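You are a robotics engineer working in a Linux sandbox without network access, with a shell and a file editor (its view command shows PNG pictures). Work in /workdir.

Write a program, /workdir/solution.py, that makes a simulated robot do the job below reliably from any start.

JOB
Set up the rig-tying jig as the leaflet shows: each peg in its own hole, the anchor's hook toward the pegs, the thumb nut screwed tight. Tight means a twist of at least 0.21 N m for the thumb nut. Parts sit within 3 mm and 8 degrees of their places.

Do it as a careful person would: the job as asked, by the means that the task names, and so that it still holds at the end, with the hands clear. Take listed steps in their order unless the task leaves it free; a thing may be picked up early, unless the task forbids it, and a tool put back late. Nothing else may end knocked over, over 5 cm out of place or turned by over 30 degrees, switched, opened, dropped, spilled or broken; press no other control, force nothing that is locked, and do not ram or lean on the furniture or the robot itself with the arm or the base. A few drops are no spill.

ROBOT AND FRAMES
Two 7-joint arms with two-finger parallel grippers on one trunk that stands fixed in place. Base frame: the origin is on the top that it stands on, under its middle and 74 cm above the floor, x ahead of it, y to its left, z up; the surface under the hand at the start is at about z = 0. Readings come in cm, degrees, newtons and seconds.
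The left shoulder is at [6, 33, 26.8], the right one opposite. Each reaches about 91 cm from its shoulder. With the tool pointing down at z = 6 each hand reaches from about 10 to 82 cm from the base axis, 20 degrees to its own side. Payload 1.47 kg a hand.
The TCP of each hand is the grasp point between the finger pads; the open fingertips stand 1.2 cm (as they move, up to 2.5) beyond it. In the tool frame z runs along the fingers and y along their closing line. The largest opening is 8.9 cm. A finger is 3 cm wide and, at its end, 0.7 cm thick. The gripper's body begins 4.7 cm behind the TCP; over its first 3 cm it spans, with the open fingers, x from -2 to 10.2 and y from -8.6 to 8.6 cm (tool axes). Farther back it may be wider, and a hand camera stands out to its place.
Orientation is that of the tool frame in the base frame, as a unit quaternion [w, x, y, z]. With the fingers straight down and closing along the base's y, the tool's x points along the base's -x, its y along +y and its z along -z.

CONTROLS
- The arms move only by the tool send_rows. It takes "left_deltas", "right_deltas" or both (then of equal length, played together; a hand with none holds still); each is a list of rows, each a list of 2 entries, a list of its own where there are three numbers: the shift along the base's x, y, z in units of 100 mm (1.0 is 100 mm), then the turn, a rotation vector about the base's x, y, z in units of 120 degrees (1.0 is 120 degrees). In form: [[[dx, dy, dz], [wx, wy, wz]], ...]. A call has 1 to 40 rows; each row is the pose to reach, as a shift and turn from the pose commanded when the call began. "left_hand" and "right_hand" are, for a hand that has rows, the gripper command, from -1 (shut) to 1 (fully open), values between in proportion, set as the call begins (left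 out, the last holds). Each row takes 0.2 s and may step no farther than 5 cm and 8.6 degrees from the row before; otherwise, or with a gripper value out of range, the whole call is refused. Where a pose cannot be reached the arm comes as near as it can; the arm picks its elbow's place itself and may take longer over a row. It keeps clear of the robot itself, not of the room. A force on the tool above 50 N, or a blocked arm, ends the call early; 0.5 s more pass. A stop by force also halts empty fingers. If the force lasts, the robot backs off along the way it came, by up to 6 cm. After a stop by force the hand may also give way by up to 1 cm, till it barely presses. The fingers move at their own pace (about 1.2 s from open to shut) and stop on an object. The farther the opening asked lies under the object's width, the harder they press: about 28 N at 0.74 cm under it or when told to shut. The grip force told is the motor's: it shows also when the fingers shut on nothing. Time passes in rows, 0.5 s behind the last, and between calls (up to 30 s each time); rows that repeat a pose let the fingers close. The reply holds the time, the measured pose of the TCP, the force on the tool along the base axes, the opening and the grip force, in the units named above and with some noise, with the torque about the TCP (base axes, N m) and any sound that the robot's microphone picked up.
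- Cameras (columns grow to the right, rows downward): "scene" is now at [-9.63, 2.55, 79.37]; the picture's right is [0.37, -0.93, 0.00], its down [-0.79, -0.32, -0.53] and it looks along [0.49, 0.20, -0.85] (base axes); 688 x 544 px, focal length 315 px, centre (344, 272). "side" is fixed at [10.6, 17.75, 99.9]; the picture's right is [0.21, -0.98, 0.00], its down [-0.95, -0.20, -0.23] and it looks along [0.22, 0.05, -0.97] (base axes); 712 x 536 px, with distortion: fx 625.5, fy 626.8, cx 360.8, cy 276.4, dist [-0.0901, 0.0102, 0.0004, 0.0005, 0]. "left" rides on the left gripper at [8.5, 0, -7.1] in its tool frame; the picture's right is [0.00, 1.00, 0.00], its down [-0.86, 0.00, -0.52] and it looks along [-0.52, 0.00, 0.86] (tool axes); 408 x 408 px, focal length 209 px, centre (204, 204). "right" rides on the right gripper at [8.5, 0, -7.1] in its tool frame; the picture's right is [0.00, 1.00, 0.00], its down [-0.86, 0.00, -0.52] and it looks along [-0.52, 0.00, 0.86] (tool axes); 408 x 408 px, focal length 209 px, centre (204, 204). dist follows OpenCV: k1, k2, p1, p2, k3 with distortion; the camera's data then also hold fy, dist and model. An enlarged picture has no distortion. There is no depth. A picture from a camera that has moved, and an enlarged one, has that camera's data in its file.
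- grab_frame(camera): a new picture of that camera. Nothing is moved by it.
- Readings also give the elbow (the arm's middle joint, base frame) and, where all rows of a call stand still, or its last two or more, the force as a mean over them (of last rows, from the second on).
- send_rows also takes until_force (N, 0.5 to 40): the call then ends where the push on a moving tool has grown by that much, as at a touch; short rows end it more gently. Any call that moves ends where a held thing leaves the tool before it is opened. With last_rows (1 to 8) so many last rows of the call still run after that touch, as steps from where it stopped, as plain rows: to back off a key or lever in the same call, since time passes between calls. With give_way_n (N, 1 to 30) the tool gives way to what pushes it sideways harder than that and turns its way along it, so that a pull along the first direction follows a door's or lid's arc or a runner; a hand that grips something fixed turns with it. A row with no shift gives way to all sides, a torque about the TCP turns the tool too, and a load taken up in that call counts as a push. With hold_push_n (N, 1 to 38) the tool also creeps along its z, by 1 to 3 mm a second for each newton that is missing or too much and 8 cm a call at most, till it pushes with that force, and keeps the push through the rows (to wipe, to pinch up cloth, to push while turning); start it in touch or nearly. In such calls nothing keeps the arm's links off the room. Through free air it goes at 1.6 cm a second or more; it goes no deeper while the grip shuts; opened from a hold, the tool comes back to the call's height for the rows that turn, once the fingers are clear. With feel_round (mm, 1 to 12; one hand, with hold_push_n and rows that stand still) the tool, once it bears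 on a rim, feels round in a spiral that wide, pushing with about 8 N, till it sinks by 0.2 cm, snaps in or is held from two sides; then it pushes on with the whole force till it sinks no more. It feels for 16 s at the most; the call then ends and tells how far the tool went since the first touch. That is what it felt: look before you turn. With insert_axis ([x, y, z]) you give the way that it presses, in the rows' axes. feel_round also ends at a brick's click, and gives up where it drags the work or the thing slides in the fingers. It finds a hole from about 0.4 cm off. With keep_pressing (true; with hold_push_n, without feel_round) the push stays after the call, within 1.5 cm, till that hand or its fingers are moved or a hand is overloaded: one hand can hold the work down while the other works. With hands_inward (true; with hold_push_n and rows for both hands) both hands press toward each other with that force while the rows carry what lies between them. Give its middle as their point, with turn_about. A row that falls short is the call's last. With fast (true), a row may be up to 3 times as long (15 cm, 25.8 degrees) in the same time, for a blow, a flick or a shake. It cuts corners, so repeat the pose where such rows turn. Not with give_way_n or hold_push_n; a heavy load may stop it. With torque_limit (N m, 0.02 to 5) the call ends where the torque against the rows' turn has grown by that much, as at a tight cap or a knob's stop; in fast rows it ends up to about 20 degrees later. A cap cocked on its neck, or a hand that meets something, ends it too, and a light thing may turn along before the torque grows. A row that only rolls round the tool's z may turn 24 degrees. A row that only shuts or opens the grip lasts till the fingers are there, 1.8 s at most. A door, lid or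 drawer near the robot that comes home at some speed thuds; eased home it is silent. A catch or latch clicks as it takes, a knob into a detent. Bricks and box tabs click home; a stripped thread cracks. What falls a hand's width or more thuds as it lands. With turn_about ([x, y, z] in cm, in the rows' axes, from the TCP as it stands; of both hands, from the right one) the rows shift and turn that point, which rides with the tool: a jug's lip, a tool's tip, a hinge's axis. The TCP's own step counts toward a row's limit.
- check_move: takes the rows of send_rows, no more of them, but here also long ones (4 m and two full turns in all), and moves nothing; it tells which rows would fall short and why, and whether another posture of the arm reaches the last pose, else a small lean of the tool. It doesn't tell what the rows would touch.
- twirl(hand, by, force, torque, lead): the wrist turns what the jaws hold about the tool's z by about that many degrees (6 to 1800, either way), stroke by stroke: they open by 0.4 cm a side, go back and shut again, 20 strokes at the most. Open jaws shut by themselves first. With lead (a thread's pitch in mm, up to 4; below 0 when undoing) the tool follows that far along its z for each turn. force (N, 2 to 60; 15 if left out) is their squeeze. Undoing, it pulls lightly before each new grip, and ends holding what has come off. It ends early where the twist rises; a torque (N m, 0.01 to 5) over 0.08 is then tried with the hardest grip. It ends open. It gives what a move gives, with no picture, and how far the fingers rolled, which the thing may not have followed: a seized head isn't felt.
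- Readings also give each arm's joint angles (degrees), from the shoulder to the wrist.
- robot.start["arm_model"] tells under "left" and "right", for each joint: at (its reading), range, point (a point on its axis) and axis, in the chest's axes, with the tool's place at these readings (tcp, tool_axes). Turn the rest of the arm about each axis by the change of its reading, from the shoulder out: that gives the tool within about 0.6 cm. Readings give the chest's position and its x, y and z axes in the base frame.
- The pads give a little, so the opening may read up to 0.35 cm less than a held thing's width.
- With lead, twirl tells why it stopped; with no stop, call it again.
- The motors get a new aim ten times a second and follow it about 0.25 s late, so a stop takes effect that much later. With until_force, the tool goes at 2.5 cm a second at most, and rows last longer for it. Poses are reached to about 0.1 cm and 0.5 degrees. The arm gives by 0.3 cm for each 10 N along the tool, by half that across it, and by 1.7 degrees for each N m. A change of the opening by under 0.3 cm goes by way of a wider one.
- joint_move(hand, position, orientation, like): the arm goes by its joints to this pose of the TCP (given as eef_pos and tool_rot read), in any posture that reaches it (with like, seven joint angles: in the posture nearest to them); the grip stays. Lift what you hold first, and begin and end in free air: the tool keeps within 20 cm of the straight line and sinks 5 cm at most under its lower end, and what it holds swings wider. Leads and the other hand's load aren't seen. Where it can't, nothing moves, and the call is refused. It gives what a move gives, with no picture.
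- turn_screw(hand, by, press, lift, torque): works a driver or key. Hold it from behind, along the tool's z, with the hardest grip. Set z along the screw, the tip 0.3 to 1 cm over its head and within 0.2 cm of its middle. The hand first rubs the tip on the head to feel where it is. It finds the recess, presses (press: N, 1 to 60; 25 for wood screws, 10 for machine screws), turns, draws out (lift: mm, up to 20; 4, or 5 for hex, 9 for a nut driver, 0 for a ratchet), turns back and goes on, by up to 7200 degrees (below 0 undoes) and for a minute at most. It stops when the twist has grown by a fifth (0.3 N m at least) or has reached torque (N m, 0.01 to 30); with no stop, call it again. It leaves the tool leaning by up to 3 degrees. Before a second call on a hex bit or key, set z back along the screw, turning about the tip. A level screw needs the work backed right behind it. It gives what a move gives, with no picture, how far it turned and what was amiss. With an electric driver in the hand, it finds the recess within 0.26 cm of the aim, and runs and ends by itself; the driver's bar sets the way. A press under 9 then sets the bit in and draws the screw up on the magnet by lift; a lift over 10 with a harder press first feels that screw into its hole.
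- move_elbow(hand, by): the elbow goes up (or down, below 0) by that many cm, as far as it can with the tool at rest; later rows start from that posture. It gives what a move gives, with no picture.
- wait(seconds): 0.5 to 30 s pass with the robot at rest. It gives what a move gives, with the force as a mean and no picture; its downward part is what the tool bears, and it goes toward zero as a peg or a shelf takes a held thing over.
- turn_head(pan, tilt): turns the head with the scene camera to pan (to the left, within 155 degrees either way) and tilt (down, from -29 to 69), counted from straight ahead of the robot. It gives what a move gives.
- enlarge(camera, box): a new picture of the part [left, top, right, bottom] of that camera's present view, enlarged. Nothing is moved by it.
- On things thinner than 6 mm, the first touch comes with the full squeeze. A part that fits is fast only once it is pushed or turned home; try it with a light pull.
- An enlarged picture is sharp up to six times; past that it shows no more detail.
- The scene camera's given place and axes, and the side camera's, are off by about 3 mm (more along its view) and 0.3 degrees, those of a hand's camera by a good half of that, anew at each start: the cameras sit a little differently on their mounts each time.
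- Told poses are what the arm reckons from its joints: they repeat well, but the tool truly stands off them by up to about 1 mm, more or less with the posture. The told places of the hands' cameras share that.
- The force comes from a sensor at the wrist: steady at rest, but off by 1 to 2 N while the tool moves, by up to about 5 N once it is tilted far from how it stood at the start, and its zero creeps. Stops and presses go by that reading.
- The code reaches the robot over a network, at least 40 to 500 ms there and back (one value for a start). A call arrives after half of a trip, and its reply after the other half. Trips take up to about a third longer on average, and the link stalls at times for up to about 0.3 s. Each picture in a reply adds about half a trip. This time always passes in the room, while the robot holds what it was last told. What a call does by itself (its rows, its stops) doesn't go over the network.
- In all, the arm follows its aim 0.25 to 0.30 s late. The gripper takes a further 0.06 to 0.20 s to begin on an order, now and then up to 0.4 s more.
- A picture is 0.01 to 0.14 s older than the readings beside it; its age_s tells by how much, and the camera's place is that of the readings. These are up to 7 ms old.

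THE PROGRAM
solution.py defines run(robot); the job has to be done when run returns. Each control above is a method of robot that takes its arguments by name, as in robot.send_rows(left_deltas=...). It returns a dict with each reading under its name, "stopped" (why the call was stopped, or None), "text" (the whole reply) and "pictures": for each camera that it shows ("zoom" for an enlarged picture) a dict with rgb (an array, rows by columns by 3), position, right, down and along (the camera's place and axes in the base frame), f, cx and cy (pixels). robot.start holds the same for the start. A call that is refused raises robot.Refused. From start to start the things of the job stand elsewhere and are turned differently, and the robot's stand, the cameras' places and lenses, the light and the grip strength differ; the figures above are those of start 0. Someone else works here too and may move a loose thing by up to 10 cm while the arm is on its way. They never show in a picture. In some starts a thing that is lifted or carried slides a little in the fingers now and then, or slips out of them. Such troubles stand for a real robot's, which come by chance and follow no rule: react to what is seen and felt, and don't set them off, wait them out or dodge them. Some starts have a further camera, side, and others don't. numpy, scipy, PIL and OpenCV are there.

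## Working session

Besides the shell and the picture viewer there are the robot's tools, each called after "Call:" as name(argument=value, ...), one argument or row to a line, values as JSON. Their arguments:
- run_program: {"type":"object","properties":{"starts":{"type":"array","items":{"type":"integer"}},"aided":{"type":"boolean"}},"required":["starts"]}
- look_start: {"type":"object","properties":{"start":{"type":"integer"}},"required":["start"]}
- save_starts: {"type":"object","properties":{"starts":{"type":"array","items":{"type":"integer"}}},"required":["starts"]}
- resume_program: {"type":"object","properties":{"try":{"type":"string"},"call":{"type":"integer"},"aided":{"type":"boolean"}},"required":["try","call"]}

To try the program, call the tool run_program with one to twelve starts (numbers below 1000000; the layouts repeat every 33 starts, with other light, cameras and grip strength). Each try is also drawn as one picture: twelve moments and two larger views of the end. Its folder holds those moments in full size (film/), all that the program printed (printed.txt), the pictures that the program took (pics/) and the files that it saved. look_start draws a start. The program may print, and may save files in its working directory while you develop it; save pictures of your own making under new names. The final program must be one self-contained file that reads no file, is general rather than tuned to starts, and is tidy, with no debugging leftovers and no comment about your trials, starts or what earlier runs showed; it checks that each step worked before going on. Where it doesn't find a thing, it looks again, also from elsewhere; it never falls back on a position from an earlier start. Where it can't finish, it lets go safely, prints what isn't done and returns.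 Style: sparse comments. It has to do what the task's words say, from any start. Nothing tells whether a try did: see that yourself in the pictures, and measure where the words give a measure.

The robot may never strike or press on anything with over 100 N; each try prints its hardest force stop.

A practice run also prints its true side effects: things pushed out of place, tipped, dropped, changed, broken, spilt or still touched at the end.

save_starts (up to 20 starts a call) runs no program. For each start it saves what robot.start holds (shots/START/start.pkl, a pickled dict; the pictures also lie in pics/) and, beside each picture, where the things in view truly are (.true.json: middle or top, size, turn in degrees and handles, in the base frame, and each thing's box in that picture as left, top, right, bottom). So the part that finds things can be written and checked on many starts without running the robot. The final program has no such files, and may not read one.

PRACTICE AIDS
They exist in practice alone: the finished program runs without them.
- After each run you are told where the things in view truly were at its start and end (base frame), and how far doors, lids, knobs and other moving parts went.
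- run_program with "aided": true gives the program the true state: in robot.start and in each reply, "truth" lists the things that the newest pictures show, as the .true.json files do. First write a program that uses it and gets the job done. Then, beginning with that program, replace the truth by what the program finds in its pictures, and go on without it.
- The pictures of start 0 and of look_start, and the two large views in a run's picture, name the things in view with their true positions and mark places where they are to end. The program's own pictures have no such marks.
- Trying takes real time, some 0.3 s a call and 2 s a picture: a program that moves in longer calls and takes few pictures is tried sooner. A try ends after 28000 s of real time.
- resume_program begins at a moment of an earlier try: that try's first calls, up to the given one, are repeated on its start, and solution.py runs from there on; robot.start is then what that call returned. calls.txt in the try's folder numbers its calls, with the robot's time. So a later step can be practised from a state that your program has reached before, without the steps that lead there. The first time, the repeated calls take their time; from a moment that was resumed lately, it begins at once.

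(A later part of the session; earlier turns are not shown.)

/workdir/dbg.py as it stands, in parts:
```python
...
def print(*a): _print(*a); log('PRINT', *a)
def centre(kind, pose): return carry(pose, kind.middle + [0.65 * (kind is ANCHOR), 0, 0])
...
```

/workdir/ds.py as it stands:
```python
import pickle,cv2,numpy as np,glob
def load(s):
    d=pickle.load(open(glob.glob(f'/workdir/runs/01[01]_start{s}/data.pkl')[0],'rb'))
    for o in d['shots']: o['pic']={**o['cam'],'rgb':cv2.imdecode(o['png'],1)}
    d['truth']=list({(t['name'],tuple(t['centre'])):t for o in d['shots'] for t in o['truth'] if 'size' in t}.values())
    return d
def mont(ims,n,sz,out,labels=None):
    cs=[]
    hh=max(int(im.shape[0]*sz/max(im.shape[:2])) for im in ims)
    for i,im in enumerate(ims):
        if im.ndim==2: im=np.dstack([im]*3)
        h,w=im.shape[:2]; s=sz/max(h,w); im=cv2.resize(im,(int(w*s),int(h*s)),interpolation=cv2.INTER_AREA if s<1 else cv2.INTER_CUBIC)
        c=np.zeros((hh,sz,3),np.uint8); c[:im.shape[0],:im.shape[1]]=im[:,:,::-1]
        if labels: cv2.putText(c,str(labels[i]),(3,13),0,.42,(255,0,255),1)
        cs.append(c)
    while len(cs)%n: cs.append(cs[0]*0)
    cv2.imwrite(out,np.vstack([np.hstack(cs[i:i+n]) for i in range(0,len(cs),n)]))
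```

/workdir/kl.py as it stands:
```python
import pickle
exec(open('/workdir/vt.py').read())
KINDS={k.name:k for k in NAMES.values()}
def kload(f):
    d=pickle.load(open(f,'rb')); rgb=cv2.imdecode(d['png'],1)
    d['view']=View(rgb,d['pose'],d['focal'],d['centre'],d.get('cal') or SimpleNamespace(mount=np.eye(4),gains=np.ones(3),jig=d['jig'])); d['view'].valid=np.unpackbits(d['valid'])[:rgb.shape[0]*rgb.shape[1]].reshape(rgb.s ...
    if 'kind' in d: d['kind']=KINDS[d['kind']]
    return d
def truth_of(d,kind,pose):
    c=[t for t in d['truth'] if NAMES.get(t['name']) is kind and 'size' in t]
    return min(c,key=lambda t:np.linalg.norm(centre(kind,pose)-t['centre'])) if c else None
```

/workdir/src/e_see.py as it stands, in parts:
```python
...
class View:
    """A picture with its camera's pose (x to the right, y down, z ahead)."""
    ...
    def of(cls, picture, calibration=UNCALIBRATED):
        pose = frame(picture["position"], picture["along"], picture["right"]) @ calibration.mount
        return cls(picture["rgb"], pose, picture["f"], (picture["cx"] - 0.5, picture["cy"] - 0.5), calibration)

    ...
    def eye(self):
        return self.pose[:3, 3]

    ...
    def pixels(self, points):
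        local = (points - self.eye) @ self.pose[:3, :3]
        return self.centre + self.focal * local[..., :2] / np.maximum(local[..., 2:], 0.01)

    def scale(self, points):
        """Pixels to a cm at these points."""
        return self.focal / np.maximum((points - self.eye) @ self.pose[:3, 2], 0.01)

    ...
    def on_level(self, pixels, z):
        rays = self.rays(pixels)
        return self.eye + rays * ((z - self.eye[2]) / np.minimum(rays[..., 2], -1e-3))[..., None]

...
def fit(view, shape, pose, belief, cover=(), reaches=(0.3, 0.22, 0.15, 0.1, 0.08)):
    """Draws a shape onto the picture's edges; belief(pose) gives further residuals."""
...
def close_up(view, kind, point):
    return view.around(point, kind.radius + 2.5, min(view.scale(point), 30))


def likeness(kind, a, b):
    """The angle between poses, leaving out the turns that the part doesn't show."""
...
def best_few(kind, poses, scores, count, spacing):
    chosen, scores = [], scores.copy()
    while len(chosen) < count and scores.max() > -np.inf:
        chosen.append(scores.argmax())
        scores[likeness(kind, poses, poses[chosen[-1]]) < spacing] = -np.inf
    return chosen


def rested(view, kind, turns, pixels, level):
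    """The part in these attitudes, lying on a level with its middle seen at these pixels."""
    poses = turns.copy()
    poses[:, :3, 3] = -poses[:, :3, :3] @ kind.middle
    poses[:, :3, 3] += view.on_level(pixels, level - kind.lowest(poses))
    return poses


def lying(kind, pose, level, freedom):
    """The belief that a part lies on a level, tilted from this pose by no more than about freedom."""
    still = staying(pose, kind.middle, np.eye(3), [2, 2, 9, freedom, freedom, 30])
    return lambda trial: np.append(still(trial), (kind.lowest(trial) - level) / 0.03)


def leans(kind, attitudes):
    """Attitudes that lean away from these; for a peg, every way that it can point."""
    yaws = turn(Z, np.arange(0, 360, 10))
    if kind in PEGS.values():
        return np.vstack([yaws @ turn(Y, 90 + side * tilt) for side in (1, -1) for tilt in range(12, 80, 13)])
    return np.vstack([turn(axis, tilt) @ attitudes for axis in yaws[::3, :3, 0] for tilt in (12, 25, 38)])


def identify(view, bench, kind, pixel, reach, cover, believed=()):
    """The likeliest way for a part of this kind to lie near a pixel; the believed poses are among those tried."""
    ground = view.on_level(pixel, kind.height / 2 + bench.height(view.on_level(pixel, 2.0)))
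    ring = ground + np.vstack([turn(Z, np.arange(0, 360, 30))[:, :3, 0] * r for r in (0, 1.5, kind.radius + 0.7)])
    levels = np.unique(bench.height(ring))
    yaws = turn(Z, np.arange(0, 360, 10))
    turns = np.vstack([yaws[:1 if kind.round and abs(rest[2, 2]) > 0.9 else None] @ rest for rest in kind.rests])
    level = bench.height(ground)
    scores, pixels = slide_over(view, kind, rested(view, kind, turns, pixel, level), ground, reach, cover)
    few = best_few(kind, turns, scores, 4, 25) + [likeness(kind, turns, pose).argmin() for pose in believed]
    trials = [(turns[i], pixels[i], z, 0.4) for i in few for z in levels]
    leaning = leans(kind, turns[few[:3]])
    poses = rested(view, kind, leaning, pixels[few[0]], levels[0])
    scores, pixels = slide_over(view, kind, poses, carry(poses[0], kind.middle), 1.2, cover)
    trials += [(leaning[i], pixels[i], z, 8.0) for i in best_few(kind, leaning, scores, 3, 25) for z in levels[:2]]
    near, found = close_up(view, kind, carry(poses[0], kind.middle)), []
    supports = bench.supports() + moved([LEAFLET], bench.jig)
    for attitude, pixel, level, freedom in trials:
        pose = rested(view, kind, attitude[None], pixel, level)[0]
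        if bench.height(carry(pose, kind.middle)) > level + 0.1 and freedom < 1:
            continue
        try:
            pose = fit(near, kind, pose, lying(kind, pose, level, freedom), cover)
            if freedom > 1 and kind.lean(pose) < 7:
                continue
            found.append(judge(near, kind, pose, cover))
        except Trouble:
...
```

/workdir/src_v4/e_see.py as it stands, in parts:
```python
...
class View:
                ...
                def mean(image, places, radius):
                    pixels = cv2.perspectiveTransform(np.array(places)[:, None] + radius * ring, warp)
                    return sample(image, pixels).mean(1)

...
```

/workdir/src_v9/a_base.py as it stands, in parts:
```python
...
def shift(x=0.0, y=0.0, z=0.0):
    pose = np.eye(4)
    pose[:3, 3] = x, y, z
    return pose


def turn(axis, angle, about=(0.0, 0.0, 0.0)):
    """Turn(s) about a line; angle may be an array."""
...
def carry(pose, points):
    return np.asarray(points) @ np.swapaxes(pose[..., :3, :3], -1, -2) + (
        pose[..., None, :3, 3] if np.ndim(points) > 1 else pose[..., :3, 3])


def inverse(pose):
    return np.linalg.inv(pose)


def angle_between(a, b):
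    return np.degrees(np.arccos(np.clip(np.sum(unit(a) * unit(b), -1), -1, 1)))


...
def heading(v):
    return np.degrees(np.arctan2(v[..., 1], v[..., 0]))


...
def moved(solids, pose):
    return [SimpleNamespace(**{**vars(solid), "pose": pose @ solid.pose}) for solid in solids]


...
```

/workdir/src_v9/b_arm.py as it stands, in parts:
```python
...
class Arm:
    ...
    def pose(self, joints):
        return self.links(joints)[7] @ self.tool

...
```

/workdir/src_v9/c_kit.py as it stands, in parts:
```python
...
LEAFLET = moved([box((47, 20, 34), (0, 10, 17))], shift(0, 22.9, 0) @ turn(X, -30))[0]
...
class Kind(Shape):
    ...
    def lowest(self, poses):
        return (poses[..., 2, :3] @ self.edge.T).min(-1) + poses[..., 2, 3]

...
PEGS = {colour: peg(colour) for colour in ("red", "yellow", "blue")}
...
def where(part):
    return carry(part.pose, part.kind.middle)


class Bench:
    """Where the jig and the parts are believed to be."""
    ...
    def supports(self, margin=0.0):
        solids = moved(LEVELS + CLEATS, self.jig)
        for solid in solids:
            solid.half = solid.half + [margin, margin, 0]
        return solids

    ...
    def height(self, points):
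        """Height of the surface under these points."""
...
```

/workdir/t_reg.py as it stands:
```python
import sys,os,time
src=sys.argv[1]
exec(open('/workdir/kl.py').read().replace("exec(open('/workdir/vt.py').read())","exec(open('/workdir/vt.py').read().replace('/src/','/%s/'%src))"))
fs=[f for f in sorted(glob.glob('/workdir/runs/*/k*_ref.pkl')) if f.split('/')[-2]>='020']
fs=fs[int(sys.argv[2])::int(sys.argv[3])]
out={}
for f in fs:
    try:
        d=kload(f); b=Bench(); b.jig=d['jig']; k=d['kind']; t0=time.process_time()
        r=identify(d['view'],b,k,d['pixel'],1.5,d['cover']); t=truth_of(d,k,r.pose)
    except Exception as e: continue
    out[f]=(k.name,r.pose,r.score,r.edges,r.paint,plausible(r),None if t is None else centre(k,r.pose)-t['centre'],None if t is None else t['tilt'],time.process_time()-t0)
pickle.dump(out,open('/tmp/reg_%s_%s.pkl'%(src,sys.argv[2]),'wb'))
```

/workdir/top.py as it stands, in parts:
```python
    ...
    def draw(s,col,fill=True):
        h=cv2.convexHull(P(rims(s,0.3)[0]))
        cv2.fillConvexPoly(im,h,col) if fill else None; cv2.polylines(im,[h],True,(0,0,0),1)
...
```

```bash
cd /workdir && cat > t_lean3.py <<'E'
import sys,os,json,time
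exec(open('/workdir/vt.py').read())
P=np.array([28.5,22.6,2.8]); b=Bench(); b.jig=shift(25.2,3,0)@turn(Z,-90)
cal=SimpleNamespace(mount=np.eye(4),gains=np.ones(3),jig=b.jig)
k=PEGS['red']; T=turn(Z,-73)@turn(Y,52)
_s=slide_over
def slide_over(view,kind,poses,point,reach,cover=()):
    s,px=_s(view,kind,poses,point,reach,cover)
    print('  slide',len(poses),'pt',point,'px',view.pixels(point).round(),[(round(angle_between(poses[i][:3,2],Z)),round(heading(poses[i][:3,2])),round(float(s[i]),1),px[i].round().tolist()) for i in best_few(kind,poses,s,4,25)], 'true',s[likeness(kind,poses,T).argmin()].round(1))
    return s,px
_j=judge
def judge(near,kind,pose,cover=()):
    r=_j(near,kind,pose,cover)
    if r.score>5: print('    tilt %.0f yaw %.0f sc %.1f e %.2f p %.2f'%(angle_between(pose[:3,2],Z),heading(pose[:3,2]),r.score,r.edges,r.paint),where(r)-P)
    return r
for n in (429,509,1903):
    f=f'runs/038_start20/pics/{n:03d}_zoom'
    d=json.load(open(f+'.json')); d={k:np.array(v) for k,v in d.items()}; d['rgb']=cv2.imread(f+'.png')[...,::-1].copy()
    v=View.of(d,cal); print(n,v.pixels(P))
    r=identify(v,b,PEGS['red'],v.pixels(P),1.5,())
E
python t_lean3.py
cat > t_cmp.py <<'E'
import pickle,sys,numpy as np
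np.set_printoptions(precision=2,suppress=True,linewidth=170)
a=pickle.load(open('/tmp/reg_src_v8_%s.pkl'%sys.argv[1],'rb'));b=pickle.load(open('/tmp/reg_src_%s.pkl'%sys.argv[1],'rb'))
print(len(a),np.mean([v[8] for v in a.values()]),np.mean([v[8] for v in b.values()]))
def t(v): return '%s tilt %.0f sc %.1f e %.2f p %.2f %s err %s'%(v[5],np.degrees(np.arccos(np.clip(v[1][2,2],-1,1))),v[2],v[3],v[4],'',v[6])
for f in a:
    if f in b and (a[f][5]!=b[f][5] or np.abs(a[f][1][:3,2:]-b[f][1][:3,2:]).max()>.12):
        print(f[14:-8],a[f][0],'truth tilt',a[f][7],'\n   old',t(a[f]),'\n   new',t(b[f]))
E
python t_cmp.py 0
```

```text
429 [145.67 152.15]
  slide 38 pt [28.77 22.66  3.43] px [146. 152.] [(0, 0, 0.1, [198.0, 141.0]), (90, -70, -0.2, [203.0, 179.0]), (90, 80, -1.0, [151.0, 163.0]), (180, 0, -1.6, [113.0, 125.0])] true -0.2
  slide 432 pt [29.12 21.47  2.35] px [198. 141.] [(26, 30, 4.1, [198.0, 182.0]), (154, -140, 3.8, [198.0, 187.0]), (52, 70, 3.6, [178.0, 177.0]), (39, -50, 2.8, [153.0, 167.0])] true -0.6
509 [266.55 165.43]
  slide 38 pt [28.24 22.33  3.43] px [267. 165.] [(90, -50, -0.2, [217.0, 191.0]), (0, 0, -0.6, [247.0, 175.0]), (90, 140, -0.9, [207.0, 196.0]), (90, 0, -1.1, [246.0, 135.0])] true -1.9
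  slide 432 pt [29.73 21.73  2.35] px [217. 191.] [(39, -170, 5.9, [221.0, 186.0]), (141, 10, 5.1, [235.0, 181.0]), (141, 90, 4.3, [254.0, 172.0]), (39, -90, 3.4, [259.0, 167.0])] true 0.6
    tilt 140 yaw 91 sc 6.5 e 0.51 p 0.87 [-0.08 -0.56  0.56]
    tilt 142 yaw 90 sc 5.2 e 0.47 p 0.81 [-0.58 -1.16  1.98]
1903 [203.18 218.57]
  slide 38 pt [28.63 22.05  3.43] px [203. 219.] [(0, 0, 4.3, [208.0, 160.0]), (180, 0, 3.2, [208.0, 165.0]), (90, -70, 1.7, [208.0, 208.0]), (90, 100, 0.9, [208.0, 176.0])] true 1.7
  slide 432 pt [28.7  21.15  2.35] px [208. 160.] [(26, -80, 6.4, [203.0, 197.0]), (154, 100, 5.8, [203.0, 207.0]), (128, 110, 5.4, [203.0, 207.0]), (52, -70, 4.2, [208.0, 207.0])] true 4.2
    tilt 127 yaw 108 sc 5.8 e 0.54 p 0.92 [ 0.15 -0.68  0.31]
569 0.27825257425307554 0.4184836990000001
020_start15/k056 spool truth tilt 25 
   old True tilt 26 sc 45.7 e 0.95 p 0.93  err [0.11 0.05 0.06] 
   new True tilt 29 sc 44.6 e 0.94 p 0.93  err [0.14 0.06 0.17]
020_start15/k058 spool truth tilt 25 
   old True tilt 20 sc 38.7 e 0.84 p 0.92  err [ 0.04 -0.01 -0.12] 
   new True tilt 29 sc 43.8 e 0.92 p 0.93  err [0.18 0.02 0.16]
020_start17/k093 thumb nut truth tilt 21 
   old False tilt 22 sc 5.2 e 0.67 p 0.35  err [-0.01 -0.01 -0.04] 
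   new True tilt 22 sc 5.1 e 0.67 p 0.35  err [-0.01 -0.01 -0.04]
020_start7/k007 anchor truth tilt None 
   old False tilt 43 sc 0.6 e 0.27 p 0.55  err None 
   new False tilt 50 sc 0.9 e 0.31 p 0.51  err None
020_start7/k021 anchor truth tilt 0 
   old False tilt 168 sc 0.3 e 0.40 p 0.17  err [  9.3  -35.63   1.3 ] 
   new False tilt 140 sc 0.9 e 0.35 p 0.40  err [  9.77 -37.53   3.19]
021_start0/k017 red peg truth tilt 0 
   old True tilt 0 sc 5.1 e 0.53 p 0.76  err [-0.25  0.36 -0.07] 
   new True tilt 11 sc 5.8 e 0.58 p 0.67  err [-0.29  0.44 -0.06]
021_start10/k026 yellow peg truth tilt 0 
   old True tilt 12 sc 4.0 e 0.59 p 0.92  err [-0.27  0.05 -0.06] 
   new True tilt 11 sc 4.2 e 0.54 p 0.69  err [-0.59  0.13 -0.06]
022_start15/k076 spool truth tilt 25 
   old True tilt 21 sc 39.3 e 0.82 p 0.92  err [ 0.2   0.01 -0.12] 
   new True tilt 28 sc 41.6 e 0.84 p 0.94  err [0.09 0.01 0.15]
022_start19/k002 anchor truth tilt 106 
   old False tilt 51 sc 5.9 e 0.42 p 0.81  err [-1.14  0.54 -0.1 ] 
   new True tilt 101 sc 10.1 e 0.58 p 0.77  err [-0.11  0.07 -0.04]
022_start2/k064 red peg truth tilt 90 
   old True tilt 83 sc 6.9 e 0.51 p 0.80  err [0.17 0.03 0.12] 
   new False tilt 90 sc 3.6 e 0.40 p 0.61  err [0.39 0.08 0.  ]
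023_start50/k012 anchor truth tilt 90 
   old False tilt 75 sc -1.3 e 0.25 p 0.45  err [-11.62 -11.78   0.39] 
   new False tilt 75 sc -0.1 e 0.28 p 0.45  err [-11.07 -14.73   2.37]
023_start50/k026 anchor truth tilt 90 
   old True tilt 86 sc 11.9 e 0.78 p 0.45  err [-0.04 -0.12  0.06] 
   new True tilt 80 sc 14.1 e 0.84 p 0.49  err [-0.07 -0.11  0.1 ]
023_start78/k129 brake disc truth tilt 0 
   old False tilt 26 sc -7.4 e 0.12 p 0.00  err [-16.32 -29.49  -2.51] 
   new False tilt 44 sc -4.7 e 0.19 p 0.06  err [-15.37 -30.49  -2.12]
023_start78/k191 brake disc truth tilt 0 
   old False tilt 25 sc -6.6 e 0.29 p 0.22  err [20.53 10.78 -2.54] 
   new False tilt 40 sc -1.4 e 0.31 p 0.27  err [20.03 10.51 -2.19]
023_start78/k237 brake disc truth tilt 0 
   old False tilt 0 sc -7.6 e 0.13 p -0.00  err [-16.55 -29.42  -3.2 ] 
   new False tilt 38 sc -5.7 e 0.16 p 0.04  err [-15.46 -30.46  -2.25]
023_start84/k029 red peg truth tilt 0 
   old False tilt 90 sc 1.0 e 0.39 p 0.36  err [ 2.22  0.78 -1.6 ] 
   new True tilt 9 sc 6.1 e 0.66 p 0.92  err [ 0.31 -0.15 -0.05]
023_start84/k050 yellow peg truth tilt 0 
   old False tilt 11 sc 5.1 e 0.47 p 0.89  err [-1.44  0.7  -1.26] 
   new False tilt 0 sc 4.3 e 0.37 p 0.89  err [-1.3   0.51 -1.27]
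024_start106/k034 guide truth tilt 90 
   old False tilt 0 sc 1.1 e 0.45 p 0.22  err [-46.19 -38.19   0.53] 
   new False tilt 11 sc 1.2 e 0.46 p 0.24  err [-46.22 -37.47   0.58]
024_start109/k006 anchor truth tilt 0 
   old False tilt 80 sc 1.9 e 0.32 p 0.66  err [-57.62  41.3   -1.94] 
   new False tilt 83 sc 2.3 e 0.44 p 0.60  err [-58.29  41.49  -1.91]
024_start109/k017 anchor truth tilt 0 
   old False tilt 66 sc -0.7 e 0.32 p 0.27  err [-57.03  35.52  -2.23] 
   new False tilt 67 sc 1.8 e 0.43 p 0.35  err [-57.15  36.69  -2.18]
024_start78/k130 brake disc truth tilt 0 
   old False tilt 15 sc -1.8 e 0.35 p 0.13  err [15.26 29.25 -1.58] 
   new False tilt 41 sc -0.9 e 0.41 p 0.04  err [14.6  30.08 -2.18]
030_start109/k010 anchor truth tilt 0 
   old False tilt 25 sc 4.3 e 0.56 p -0.07  err [ 2.82 18.41 -1.35] 
   new False tilt 168 sc 4.3 e 0.51 p -0.04  err [ 2.17 17.2   0.05]
030_start109/k034 anchor truth tilt 142 
   old False tilt 94 sc -0.3 e 0.29 p 0.46  err [-11.6  -10.58  -0.74] 
   new False tilt 169 sc 1.5 e 0.46 p -0.24  err [-15.6    0.01   2.55]
030_start109/k118 anchor truth tilt 142 
   old False tilt 58 sc 1.1 e 0.56 p 0.40  err [ 1.31 10.11 -0.74] 
   new False tilt 96 sc 2.8 e 0.58 p 0.39  err [ 1.31  9.67 -0.1 ]
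030_start109/k146 anchor truth tilt 142 
   old False tilt 70 sc 0.1 e 0.29 p 0.54  err [ 1.43 16.23 -0.61] 
   new False tilt 12 sc 0.1 e 0.36 p 0.36  err [ 1.2  15.81  0.48]
030_start109/k195 anchor truth tilt 142 
   old False tilt 89 sc 0.8 e 0.40 p -0.12  err [-0.43 22.33 -0.86] 
   new False tilt 142 sc -1.7 e 0.28 p -0.00  err [-3.66 24.79 -0.8 ]
030_start78/k096 spool truth tilt 39 
   old False tilt 114 sc 19.3 e 0.46 p 0.79  err [0.07 0.08 0.39] 
   new True tilt 39 sc 40.5 e 0.86 p 0.89  err [0.07 0.04 0.03]
031_start100/k023 red peg truth tilt 0 
   old True tilt 0 sc 5.5 e 0.57 p 0.81  err [-0.27 -0.08 -0.07] 
   new True tilt 13 sc 5.4 e 0.57 p 0.64  err [-0.53 -0.13 -0.06]
031_start118/k002 anchor truth tilt 106 
   old True tilt 103 sc 13.1 e 0.66 p 0.77  err [ 0.09 -0.2   0.02] 
   new True tilt 102 sc 9.8 e 0.58 p 0.77  err [ 0.09 -0.07 -0.1 ]
```

```bash
cd /workdir && PYTHONPATH=. python - <<'E'
from ed import sub
s=open('src/e_see.py').read()
a=s.index("    turns = np.vstack([yaws[:1 if kind.round"); b=s.index("    supports = bench.supports() + moved([LEAFLET]")
new='''    flat = np.vstack([yaws[:1 if kind.round and abs(rest[2, 2]) > 0.9 else None] @ rest for rest in kind.rests])

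    def likeliest(turns, height):
        scores, spots = slide_over(view, kind, rested(view, kind, turns, pixel, height), ground, reach, cover)
        few = best_few(kind, turns, scores, 4, 25) + [likeness(kind, turns, known).argmin() for known in believed]
        return turns[few], spots[few]

    attitudes, pixels = likeliest(flat, bench.height(ground))
    trials = [(*trial, z, 0.4) for trial in zip(attitudes, pixels) for z in levels]
    trials += [(*trial, z, 8.0) for trial in zip(*likeliest(leans(kind, attitudes), levels[0])) for z in levels[:2]]
    near, found = close_up(view, kind, view.on_level(pixels[0], ground[2])), []
'''
s=s[:a]+new+s[b:]
s=s.replace("    for attitude, pixel, level, freedom in trials:\n        pose = rested(view, kind, attitude[None], pixel, level)[0]","    for attitude, spot, level, freedom in trials:\n        pose = rested(view, kind, attitude[None], spot, level)[0]")
open('src/e_see.py','w').write(s)
E
python t_lean.py; (python t_reg.py src_v8 1 2 & (python t_reg.py src 0 2; ) ; wait); python t_cmp.py 0 | grep -v -B2 -A0 "^xxxx" | awk 'NR==1{print;next} {b=b $0 "\n"} (NR-1)%3==0{ if (b ~ /True/) printf "%s", b; b=""}'
```

```text
123 0.6s tilt 50 yaw -74 sc 10.0 e 0.79 p 0.91 [-0.07 -0.14  0.05] True
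246 0.7s tilt 54 yaw -74 sc 9.8 e 0.65 p 0.82 [-0.11 -0.14 -0.06] True
401 0.6s tilt 51 yaw -72 sc 10.4 e 0.81 p 0.91 [-0.04 -0.14  0.02] True
418 0.6s tilt 52 yaw -73 sc 9.5 e 0.89 p 0.94 [-0.06 -0.12  0.  ] True
422 0.5s tilt 51 yaw -73 sc 11.2 e 0.87 p 0.90 [-0.14 -0.05  0.01] True
429 0.6s tilt 52 yaw -72 sc 9.8 e 0.72 p 0.78 [-0.18 -0.    0.  ] True
509 0.6s tilt 51 yaw -73 sc 11.2 e 0.81 p 0.89 [-0.14 -0.04  0.01] True
585 0.6s tilt 52 yaw -73 sc 9.5 e 0.89 p 0.94 [-0.06 -0.13  0.  ] True
1074 0.8s tilt 51 yaw -71 sc 10.4 e 0.72 p 0.82 [-0.16 -0.1   0.03] True
1390 0.6s tilt 52 yaw -73 sc 10.1 e 0.88 p 0.93 [-0.07 -0.1   0.01] True
1899 0.5s tilt 51 yaw -73 sc 9.3 e 0.85 p 0.91 [-0.03 -0.09  0.01] True
1903 0.5s tilt 51 yaw -73 sc 7.5 e 0.87 p 0.93 [-0.05 -0.13  0.01] True
569 0.27825257425307554 0.4724823021915645
020_start15/k056 spool truth tilt 25 
   old True tilt 26 sc 45.7 e 0.95 p 0.93  err [0.11 0.05 0.06] 
   new True tilt 29 sc 44.6 e 0.94 p 0.93  err [0.14 0.06 0.18]
020_start15/k058 spool truth tilt 25 
   old True tilt 20 sc 38.7 e 0.84 p 0.92  err [ 0.04 -0.01 -0.12] 
   new True tilt 29 sc 43.4 e 0.91 p 0.93  err [0.18 0.02 0.15]
021_start0/k017 red peg truth tilt 0 
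   old True tilt 0 sc 5.1 e 0.53 p 0.76  err [-0.25  0.36 -0.07] 
   new True tilt 10 sc 6.2 e 0.60 p 0.71  err [-0.31  0.41 -0.05]
022_start13/k002 anchor truth tilt 0 
   old True tilt 10 sc 11.2 e 0.72 p 0.85  err [-0.9  -0.4  -1.27] 
   new True tilt 0 sc 11.4 e 0.67 p 0.90  err [-0.05 -0.12 -0.06]
022_start15/k076 spool truth tilt 25 
   old True tilt 21 sc 39.3 e 0.82 p 0.92  err [ 0.2   0.01 -0.12] 
   new True tilt 25 sc 46.4 e 0.92 p 0.94  err [0.12 0.03 0.04]
022_start19/k002 anchor truth tilt 106 
   old False tilt 51 sc 5.9 e 0.42 p 0.81  err [-1.14  0.54 -0.1 ] 
   new True tilt 104 sc 11.2 e 0.64 p 0.76  err [-0.1  -0.13 -0.02]
022_start2/k064 red peg truth tilt 90 
   old True tilt 83 sc 6.9 e 0.51 p 0.80  err [0.17 0.03 0.12] 
   new False tilt 81 sc 6.4 e 0.48 p 0.82  err [0.18 0.04 0.15]
023_start50/k026 anchor truth tilt 90 
   old True tilt 86 sc 11.9 e 0.78 p 0.45  err [-0.04 -0.12  0.06] 
   new True tilt 82 sc 13.0 e 0.84 p 0.50  err [-0.08 -0.12  0.08]
023_start78/k072 spool truth tilt 19 
   old True tilt 17 sc 41.0 e 0.79 p 0.83  err [-0.11  0.01 -0.04] 
   new True tilt 13 sc 29.7 e 0.68 p 0.80  err [-0.25 -0.09 -0.21]
023_start84/k061 blue peg truth tilt 90 
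   old True tilt 90 sc 9.6 e 0.61 p 0.84  err [0.1  0.04 0.  ] 
   new True tilt 83 sc 9.8 e 0.69 p 0.81  err [ 0.07 -0.07  0.12]
030_start113/k011 anchor truth tilt 92 
   old True tilt 90 sc 13.6 e 0.69 p 0.87  err [ 0.13  0.1  -0.37] 
   new True tilt 97 sc 15.0 e 0.76 p 0.75  err [-0.1  -0.07 -0.07]
030_start117/k034 yellow peg truth tilt 0 
   old False tilt 0 sc 4.5 e 0.38 p 0.89  err [-1.5   0.68 -1.27] 
   new True tilt 7 sc 7.9 e 0.59 p 0.86  err [-1.02  0.53 -1.25]
030_start78/k096 spool truth tilt 39 
   old False tilt 114 sc 19.3 e 0.46 p 0.79  err [0.07 0.08 0.39] 
   new True tilt 38 sc 41.8 e 0.87 p 0.90  err [0.08 0.04 0.03]
031_start100/k023 red peg truth tilt 0 
   old True tilt 0 sc 5.5 e 0.57 p 0.81  err [-0.27 -0.08 -0.07] 
   new True tilt 12 sc 6.3 e 0.63 p 0.69  err [-0.48 -0.13 -0.06]
031_start101/k085 spool truth tilt 20 
   old True tilt 15 sc 22.8 e 0.60 p 0.61  err [-0.13  0.02 -0.24] 
   new True tilt 20 sc 43.5 e 0.94 p 0.69  err [ 0.11 -0.03 -0.03]
031_start118/k002 anchor truth tilt 106 
   old True tilt 103 sc 13.1 e 0.66 p 0.77  err [ 0.09 -0.2   0.02] 
   new True tilt 108 sc 9.6 e 0.54 p 0.80  err [ 0.1  -0.16  0.11]
036_start113/k011 spool truth tilt 15 
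   old True tilt 14 sc 42.7 e 0.85 p 0.94  err [-0.09 -0.08 -0.1 ] 
   new True tilt 15 sc 48.5 e 0.90 p 0.94  err [-0.07  0.01 -0.05]
036_start113/k013 spool truth tilt 15 
   old True tilt 14 sc 41.7 e 0.81 p 0.94  err [-0.12  0.07 -0.1 ] 
   new True tilt 15 sc 51.0 e 0.93 p 0.94  err [-0.09 -0.04 -0.05]
036_start113/k015 spool truth tilt 15 
   old True tilt 15 sc 50.2 e 0.94 p 0.95  err [-0.08 -0.   -0.05] 
   new True tilt 14 sc 44.0 e 0.87 p 0.94  err [-0.1   0.09 -0.08]
```

```bash
cd /workdir && cat > t_v.py <<'E'
import sys,os
exec(open('/workdir/kl.py').read())
ims=[];L=[]
for f in sys.argv[1:]:
    d=kload('/workdir/runs/'+f+'_ref.pkl'); b=Bench(); b.jig=d['jig']; k=d['kind']
    r=identify(d['view'],b,k,d['pixel'],1.5,d['cover']); t=truth_of(d,k,r.pose)
    print(f,k.name,'tilt %.0f'%(angle_between(r.pose[:3,2],Z)),'sc %.1f e %.2f p %.2f'%(r.score,r.edges,r.paint),centre(k,r.pose),t['centre'],t['tilt'],carry(inverse(b.jig),t['centre']))
    ims.append(draw(d['view'],k,r.pose,d['cover'],where(r),5,300)); L.append(f[4:])
ds.mont(ims,5,300,'v/a.png',L)
E
python t_v.py 030_start117/k034 023_start84/k050 021_start0/k017 031_start100/k023 022_start2/k064 023_start84/k061 023_start78/k072 031_start118/k002; grep -n -A8 "#34" runs/030_start117/log.txt | cut -c1-200 | head -30
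```

```text
030_start117/k034 yellow peg tilt 7 sc 7.9 e 0.59 p 0.86 [18.38 34.33  2.25] [19.4, 33.8, 3.5] 0 [-30.76 -10.71   3.5 ]
023_start84/k050 yellow peg tilt 13 sc 4.5 e 0.45 p 0.87 [17.89 34.57  2.24] [19.4, 33.8, 3.5] 0 [-30.83 -10.8    3.5 ]
021_start0/k017 red peg tilt 10 sc 6.2 e 0.60 p 0.71 [38.89 32.81  3.45] [39.2, 32.4, 3.5] 0 [-9.28  9.07  3.5 ]
031_start100/k023 red peg tilt 12 sc 6.3 e 0.63 p 0.69 [37.82  9.27  3.44] [38.3, 9.4, 3.5] 0 [-6.32  8.18  3.5 ]
022_start2/k064 red peg tilt 81 sc 6.4 e 0.48 p 0.82 [17.68 49.34  0.85] [17.5, 49.3, 0.7] 90 [-26.23 -12.7    0.7 ]
023_start84/k061 blue peg tilt 83 sc 9.8 e 0.69 p 0.81 [45.77 -4.27  2.02] [45.7, -4.2, 1.9] 90 [ 7.16 15.51  1.9 ]
023_start78/k072 spool tilt 13 sc 29.7 e 0.68 p 0.80 [38.95  6.71  2.89] [39.2, 6.8, 3.1] 19 [-3.78  9.03  3.1 ]
031_start118/k002 anchor tilt 108 sc 9.6 e 0.54 p 0.80 [32.9  38.44  1.61] [32.8, 38.6, 1.5] 106 [-35.66   2.51   1.5 ]
69: 148   306   refresh yellow peg at [17.76 34.68  2.24] tilt 12 yaw 7 ERR [-1.64  0.88 -1.26] (tilt 0 yaw 142.0) sc 4.4 e 0.43 p 0.89 #34
70- 149   306 spot 4.0s #35 eye [29.54 29.1  15.69] missing []
71- 149   306     yellow peg at [19.26 33.94  3.43] tilt 0 yaw 0 ERR [-0.14  0.14 -0.07] (tilt 0 yaw 142.0) sc 7.8 e 0.58 p 0.87
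72- 149   306 PRINT Trying again: the yellow peg is not where it was.
73- 149   306 FILL yellow peg 1
74- 149   306  plan 3s yellow peg   right cost 3.1 tilt 30 w 1.4/3.0 aside 0.00 gc 0.0 gap 5.0 tcp [19.71 33.68  5.8 ]
75- 152   317   refresh yellow peg at [19.31 33.91  3.43] tilt 0 yaw 0 ERR [-0.09  0.11 -0.07] (tilt 0 yaw 142.0) sc 10.4 e 0.72 p 0.89 #36
76- 157   327   closed yellow peg moved [ 0.01  0.   -0.  ] [ 0.7 -0.  -0.4] at [19.3  33.88  3.43] tilt 1 yaw 150 ERR [-0.1   0.08 -0.07] (tilt 1 yaw 142.0) sc 9.7 e 0.66 p 0.76 #37
77- 159   329   in_hand yellow peg moved [-0.01 -0.02 -0.02] [ 0.  0. -0.] at [19.32 33.92 11.55] tilt 1 yaw 150 ERR [-0.08  0.02  0.05] (tilt 0 yaw 142.0) sc 9.6 e 0.66 p 0.75 #38
```

View /workdir/v/a.png

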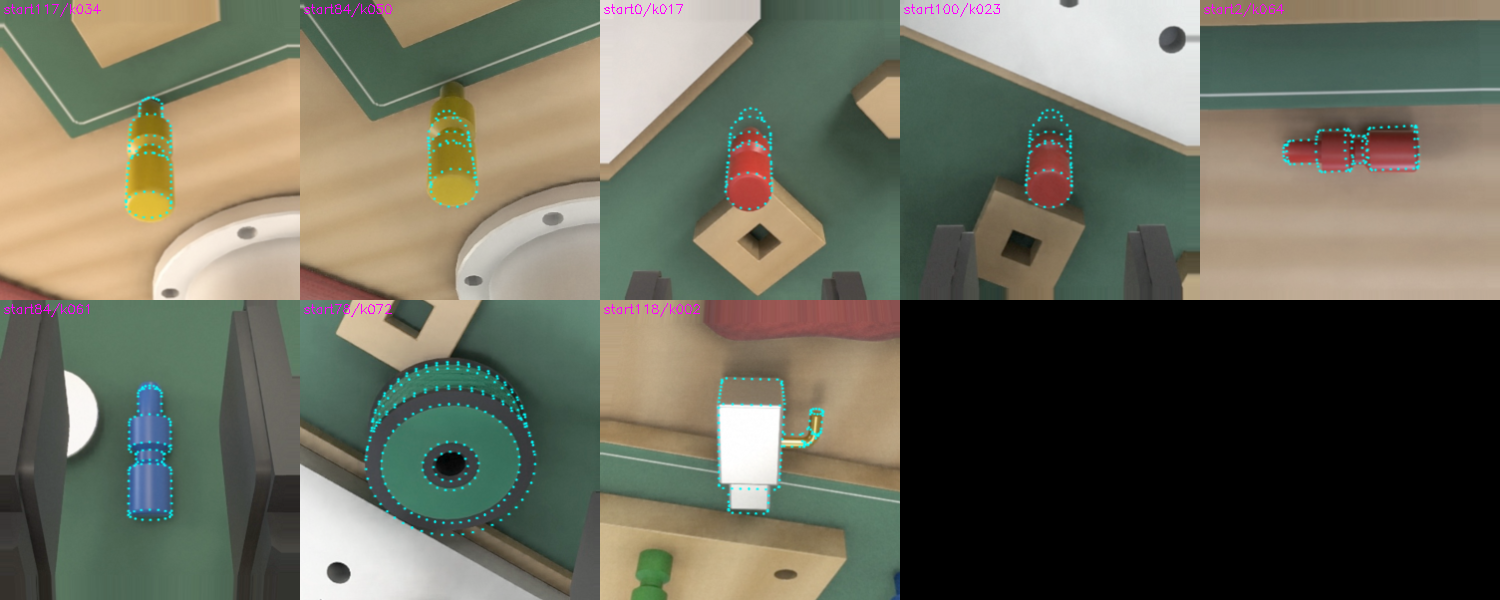

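```bash
cd /workdir && cat > t_v2.py <<'E'
import sys,os
exec(open('/workdir/kl.py').read())
ims=[];L=[]
for f in sys.argv[1:]:
    d=kload('/workdir/runs/'+f+'_ref.pkl'); b=Bench(); b.jig=d['jig']; k=d['kind']; v=d['view']
    r=identify(v,b,k,d['pixel'],1.5,d['cover']); t=truth_of(d,k,r.pose)
    c=np.array(t['centre']); p=shift(c[0]-.05,c[1],1.2); near=close_up(v,k,c)
    q=fit(near,k,p,lying(k,p,1.2,.4),d['cover']); s=judge(near,k,q,d['cover'])
    print(f,k.name,'tilt %.0f'%(angle_between(r.pose[:3,2],Z)),'sc %.1f e %.2f p %.2f'%(r.score,r.edges,r.paint),'| true sc %.1f e %.2f p %.2f'%(s.score,s.edges,s.paint),where(s)-c, 'seed off',(v.pixels(c)-d['pixel'])/v.scale(c))
    ims.append(draw(v,k,q,d['cover'],where(r),3.5,360)); L.append(f[4:])
ds.mont(ims,4,360,'v/a.png',L)
E
python t_v2.py 030_start117/k034 023_start84/k050 021_start0/k017 031_start100/k023
```

```text
030_start117/k034 yellow peg tilt 7 sc 7.9 e 0.59 p 0.86 | true sc 10.3 e 0.72 p 0.87 [-0.11  0.11 -0.07] seed off [ 0.02 -0.01]
023_start84/k050 yellow peg tilt 13 sc 4.5 e 0.45 p 0.87 | true sc 11.1 e 0.76 p 0.89 [ 0.05 -0.07 -0.07] seed off [0.03 0.05]
021_start0/k017 red peg tilt 10 sc 6.2 e 0.60 p 0.71 | true sc 10.3 e 0.84 p 0.87 [-0.02  0.12 -0.07] seed off [-0.05  0.17]
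031_start100/k023 red peg tilt 12 sc 6.3 e 0.63 p 0.69 | true sc 9.6 e 0.84 p 0.87 [-0.1  -0.   -0.07] seed off [-0.03  0.52]
```

View /workdir/v/a.png

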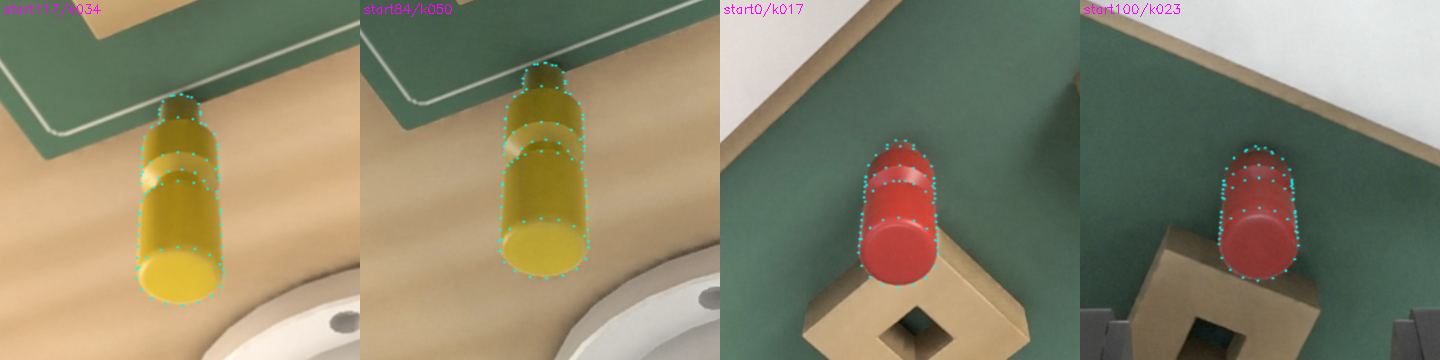

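```bash
cd /workdir && cat > t_v3.py <<'E'
import sys,os
exec(open('/workdir/kl.py').read())
_s=slide_over
def slide_over(view,kind,poses,point,reach,cover=()):
    s,px=_s(view,kind,poses,point,reach,cover)
    print('  slide',len(poses),'pt',point,'low %.1f'%kind.lowest(poses[0]),[(round(angle_between(poses[i][:3,2],Z)),round(heading(poses[i][:3,2])),round(float(s[i]),1),((px[i]-view.pixels(c))/view.scale(c)).round(2).tolist()) for i in best_few(kind,poses,s,4,25)])
    return s,px
_j=judge
def judge(near,kind,pose,cover=()):
    r=_j(near,kind,pose,cover)
    if r.score>3: print('    tilt %.0f yaw %.0f sc %.1f e %.2f p %.2f'%(angle_between(pose[:3,2],Z),heading(pose[:3,2]),r.score,r.edges,r.paint),where(r)-c)
    return r
for f in sys.argv[1:]:
    d=kload('/workdir/runs/'+f+'_ref.pkl'); b=Bench(); b.jig=d['jig']; k=d['kind']; v=d['view']
    c=np.array(truth_of(d,k,shift(*v.on_level(d['pixel'],3.4)))['centre']); print(f)
    r=identify(v,b,k,d['pixel'],1.5,d['cover'])
E
python t_v3.py 030_start117/k034 023_start84/k050 021_start0/k017 031_start100/k023
```

```text
030_start117/k034
  slide 38 pt [18.35 34.32  2.23] low 0.0 [(0, 0, 5.3, [-0.02, 0.36]), (90, -20, 4.3, [0.09, 0.83]), (90, 150, 4.0, [-0.02, 0.6]), (180, 0, 2.7, [-0.02, 1.17])]
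  slide 432 pt [18.35 34.32  2.23] low -0.0 [(13, 140, 5.4, [-0.02, 0.01]), (115, 150, 5.0, [-0.13, 0.94]), (13, -50, 4.7, [-0.14, 0.48]), (65, -20, 4.6, [0.09, 1.29])]
    tilt 0 yaw 26 sc 4.3 e 0.37 p 0.89 [-1.5   0.69 -1.27]
    tilt 0 yaw -133 sc 3.1 e 0.33 p 0.81 [-0.5   0.28 -0.07]
    tilt 90 yaw -21 sc 4.2 e 0.35 p 0.88 [-2.53  1.09 -1.6 ]
    tilt 7 yaw 146 sc 8.6 e 0.59 p 0.86 [-1.02  0.53 -1.25]
    tilt 12 yaw -40 sc 5.0 e 0.45 p 0.88 [-1.65  0.87 -1.26]
    tilt 13 yaw -33 sc 4.8 e 0.47 p 0.80 [-0.69  0.38 -0.06]
    tilt 66 yaw -21 sc 3.6 e 0.41 p 0.90 [-2.86  1.2  -1.1 ]
023_start84/k050
  slide 38 pt [18.43 34.31  2.23] low 0.0 [(0, 0, 5.8, [0.08, 0.19]), (90, -30, 4.5, [-0.03, 0.66]), (90, 150, 3.7, [0.08, 0.43]), (180, 0, 3.0, [0.08, 1.01])]
  slide 432 pt [18.43 34.31  2.23] low 0.0 [(13, 140, 5.9, [0.08, -0.17]), (13, -40, 5.3, [-0.03, 0.43]), (115, 150, 5.1, [-0.03, 0.66]), (65, -20, 5.1, [0.08, 1.35])]
    tilt 0 yaw 11 sc 4.1 e 0.36 p 0.89 [-1.3   0.51 -1.27]
    tilt 0 yaw -174 sc 3.6 e 0.36 p 0.81 [-0.33  0.11 -0.07]
    tilt 90 yaw -29 sc 4.5 e 0.37 p 0.88 [-2.21  1.14 -1.6 ]
    tilt 13 yaw -41 sc 4.9 e 0.45 p 0.87 [-1.51  0.77 -1.26]
    tilt 12 yaw -31 sc 5.8 e 0.53 p 0.81 [-0.55  0.22 -0.06]
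021_start0/k017
  slide 38 pt [39.12 32.54  3.43] low 1.2 [(0, 0, 8.3, [0.17, -0.42]), (180, 0, 6.4, [0.17, -0.04]), (90, 140, 1.1, [0.17, 0.96]), (90, -30, 0.4, [0.17, 1.08])]
  slide 432 pt [39.12 32.54  3.43] low 1.2 [(167, -60, 6.7, [0.17, -0.29]), (13, 140, 6.5, [0.05, -0.54]), (13, -40, 6.2, [0.05, -0.54]), (39, 140, 5.4, [0.05, 0.83])]
    tilt 0 yaw -53 sc 5.2 e 0.54 p 0.76 [-0.25  0.36 -0.07]
    tilt 0 yaw -107 sc 4.6 e 0.50 p 0.75 [-0.65  0.8   1.33]
    tilt 180 yaw 47 sc 3.5 e 0.41 p 0.68 [-0.05  0.15 -0.07]
    tilt 15 yaw 136 sc 4.7 e 0.58 p 0.87 [-0.26  0.34 -0.07]
    tilt 15 yaw 133 sc 3.6 e 0.49 p 0.81 [-0.72  0.73  1.32]
    tilt 10 yaw -47 sc 6.7 e 0.60 p 0.71 [-0.31  0.41 -0.05]
    tilt 8 yaw -37 sc 3.7 e 0.44 p 0.65 [-0.77  0.81  1.35]
    tilt 31 yaw 138 sc 5.5 e 0.77 p 0.93 [ 0.91 -0.74 -0.24]
    tilt 34 yaw 136 sc 4.5 e 0.61 p 0.91 [ 0.32 -0.21  1.1 ]
031_start100/k023
  slide 38 pt [37.81  9.21  3.43] low 1.2 [(0, 0, 9.1, [0.03, -0.26]), (180, 0, 6.9, [0.16, -0.01]), (90, -140, 0.5, [0.28, 0.87]), (90, -70, 0.4, [1.41, 0.74])]
  slide 432 pt [37.81  9.21  3.43] low 1.2 [(167, 10, 7.8, [0.03, -0.14]), (26, -160, 7.6, [0.03, 0.74]), (13, 10, 6.6, [0.16, -0.52]), (141, 20, 5.3, [0.03, 0.36])]
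    tilt 0 yaw -168 sc 5.3 e 0.56 p 0.82 [-0.25 -0.07 -0.07]
    tilt 0 yaw -170 sc 4.9 e 0.53 p 0.78 [-0.72 -0.3   1.33]
    tilt 0 yaw 15 sc 3.1 e 0.42 p 0.76 [-0.92 -0.37  1.93]
    tilt 167 yaw 25 sc 3.7 e 0.45 p 0.87 [-0.17 -0.04  0.03]
    tilt 167 yaw 24 sc 3.7 e 0.45 p 0.86 [-0.65 -0.24  1.43]
    tilt 26 yaw -159 sc 5.8 e 0.81 p 0.93 [ 0.9   0.37 -0.17]
    tilt 27 yaw -156 sc 5.7 e 0.78 p 0.93 [0.27 0.15 1.22]
    tilt 12 yaw 18 sc 6.8 e 0.63 p 0.69 [-0.48 -0.13 -0.06]
    tilt 13 yaw -1 sc 4.0 e 0.49 p 0.59 [-0.99 -0.28  1.34]
```

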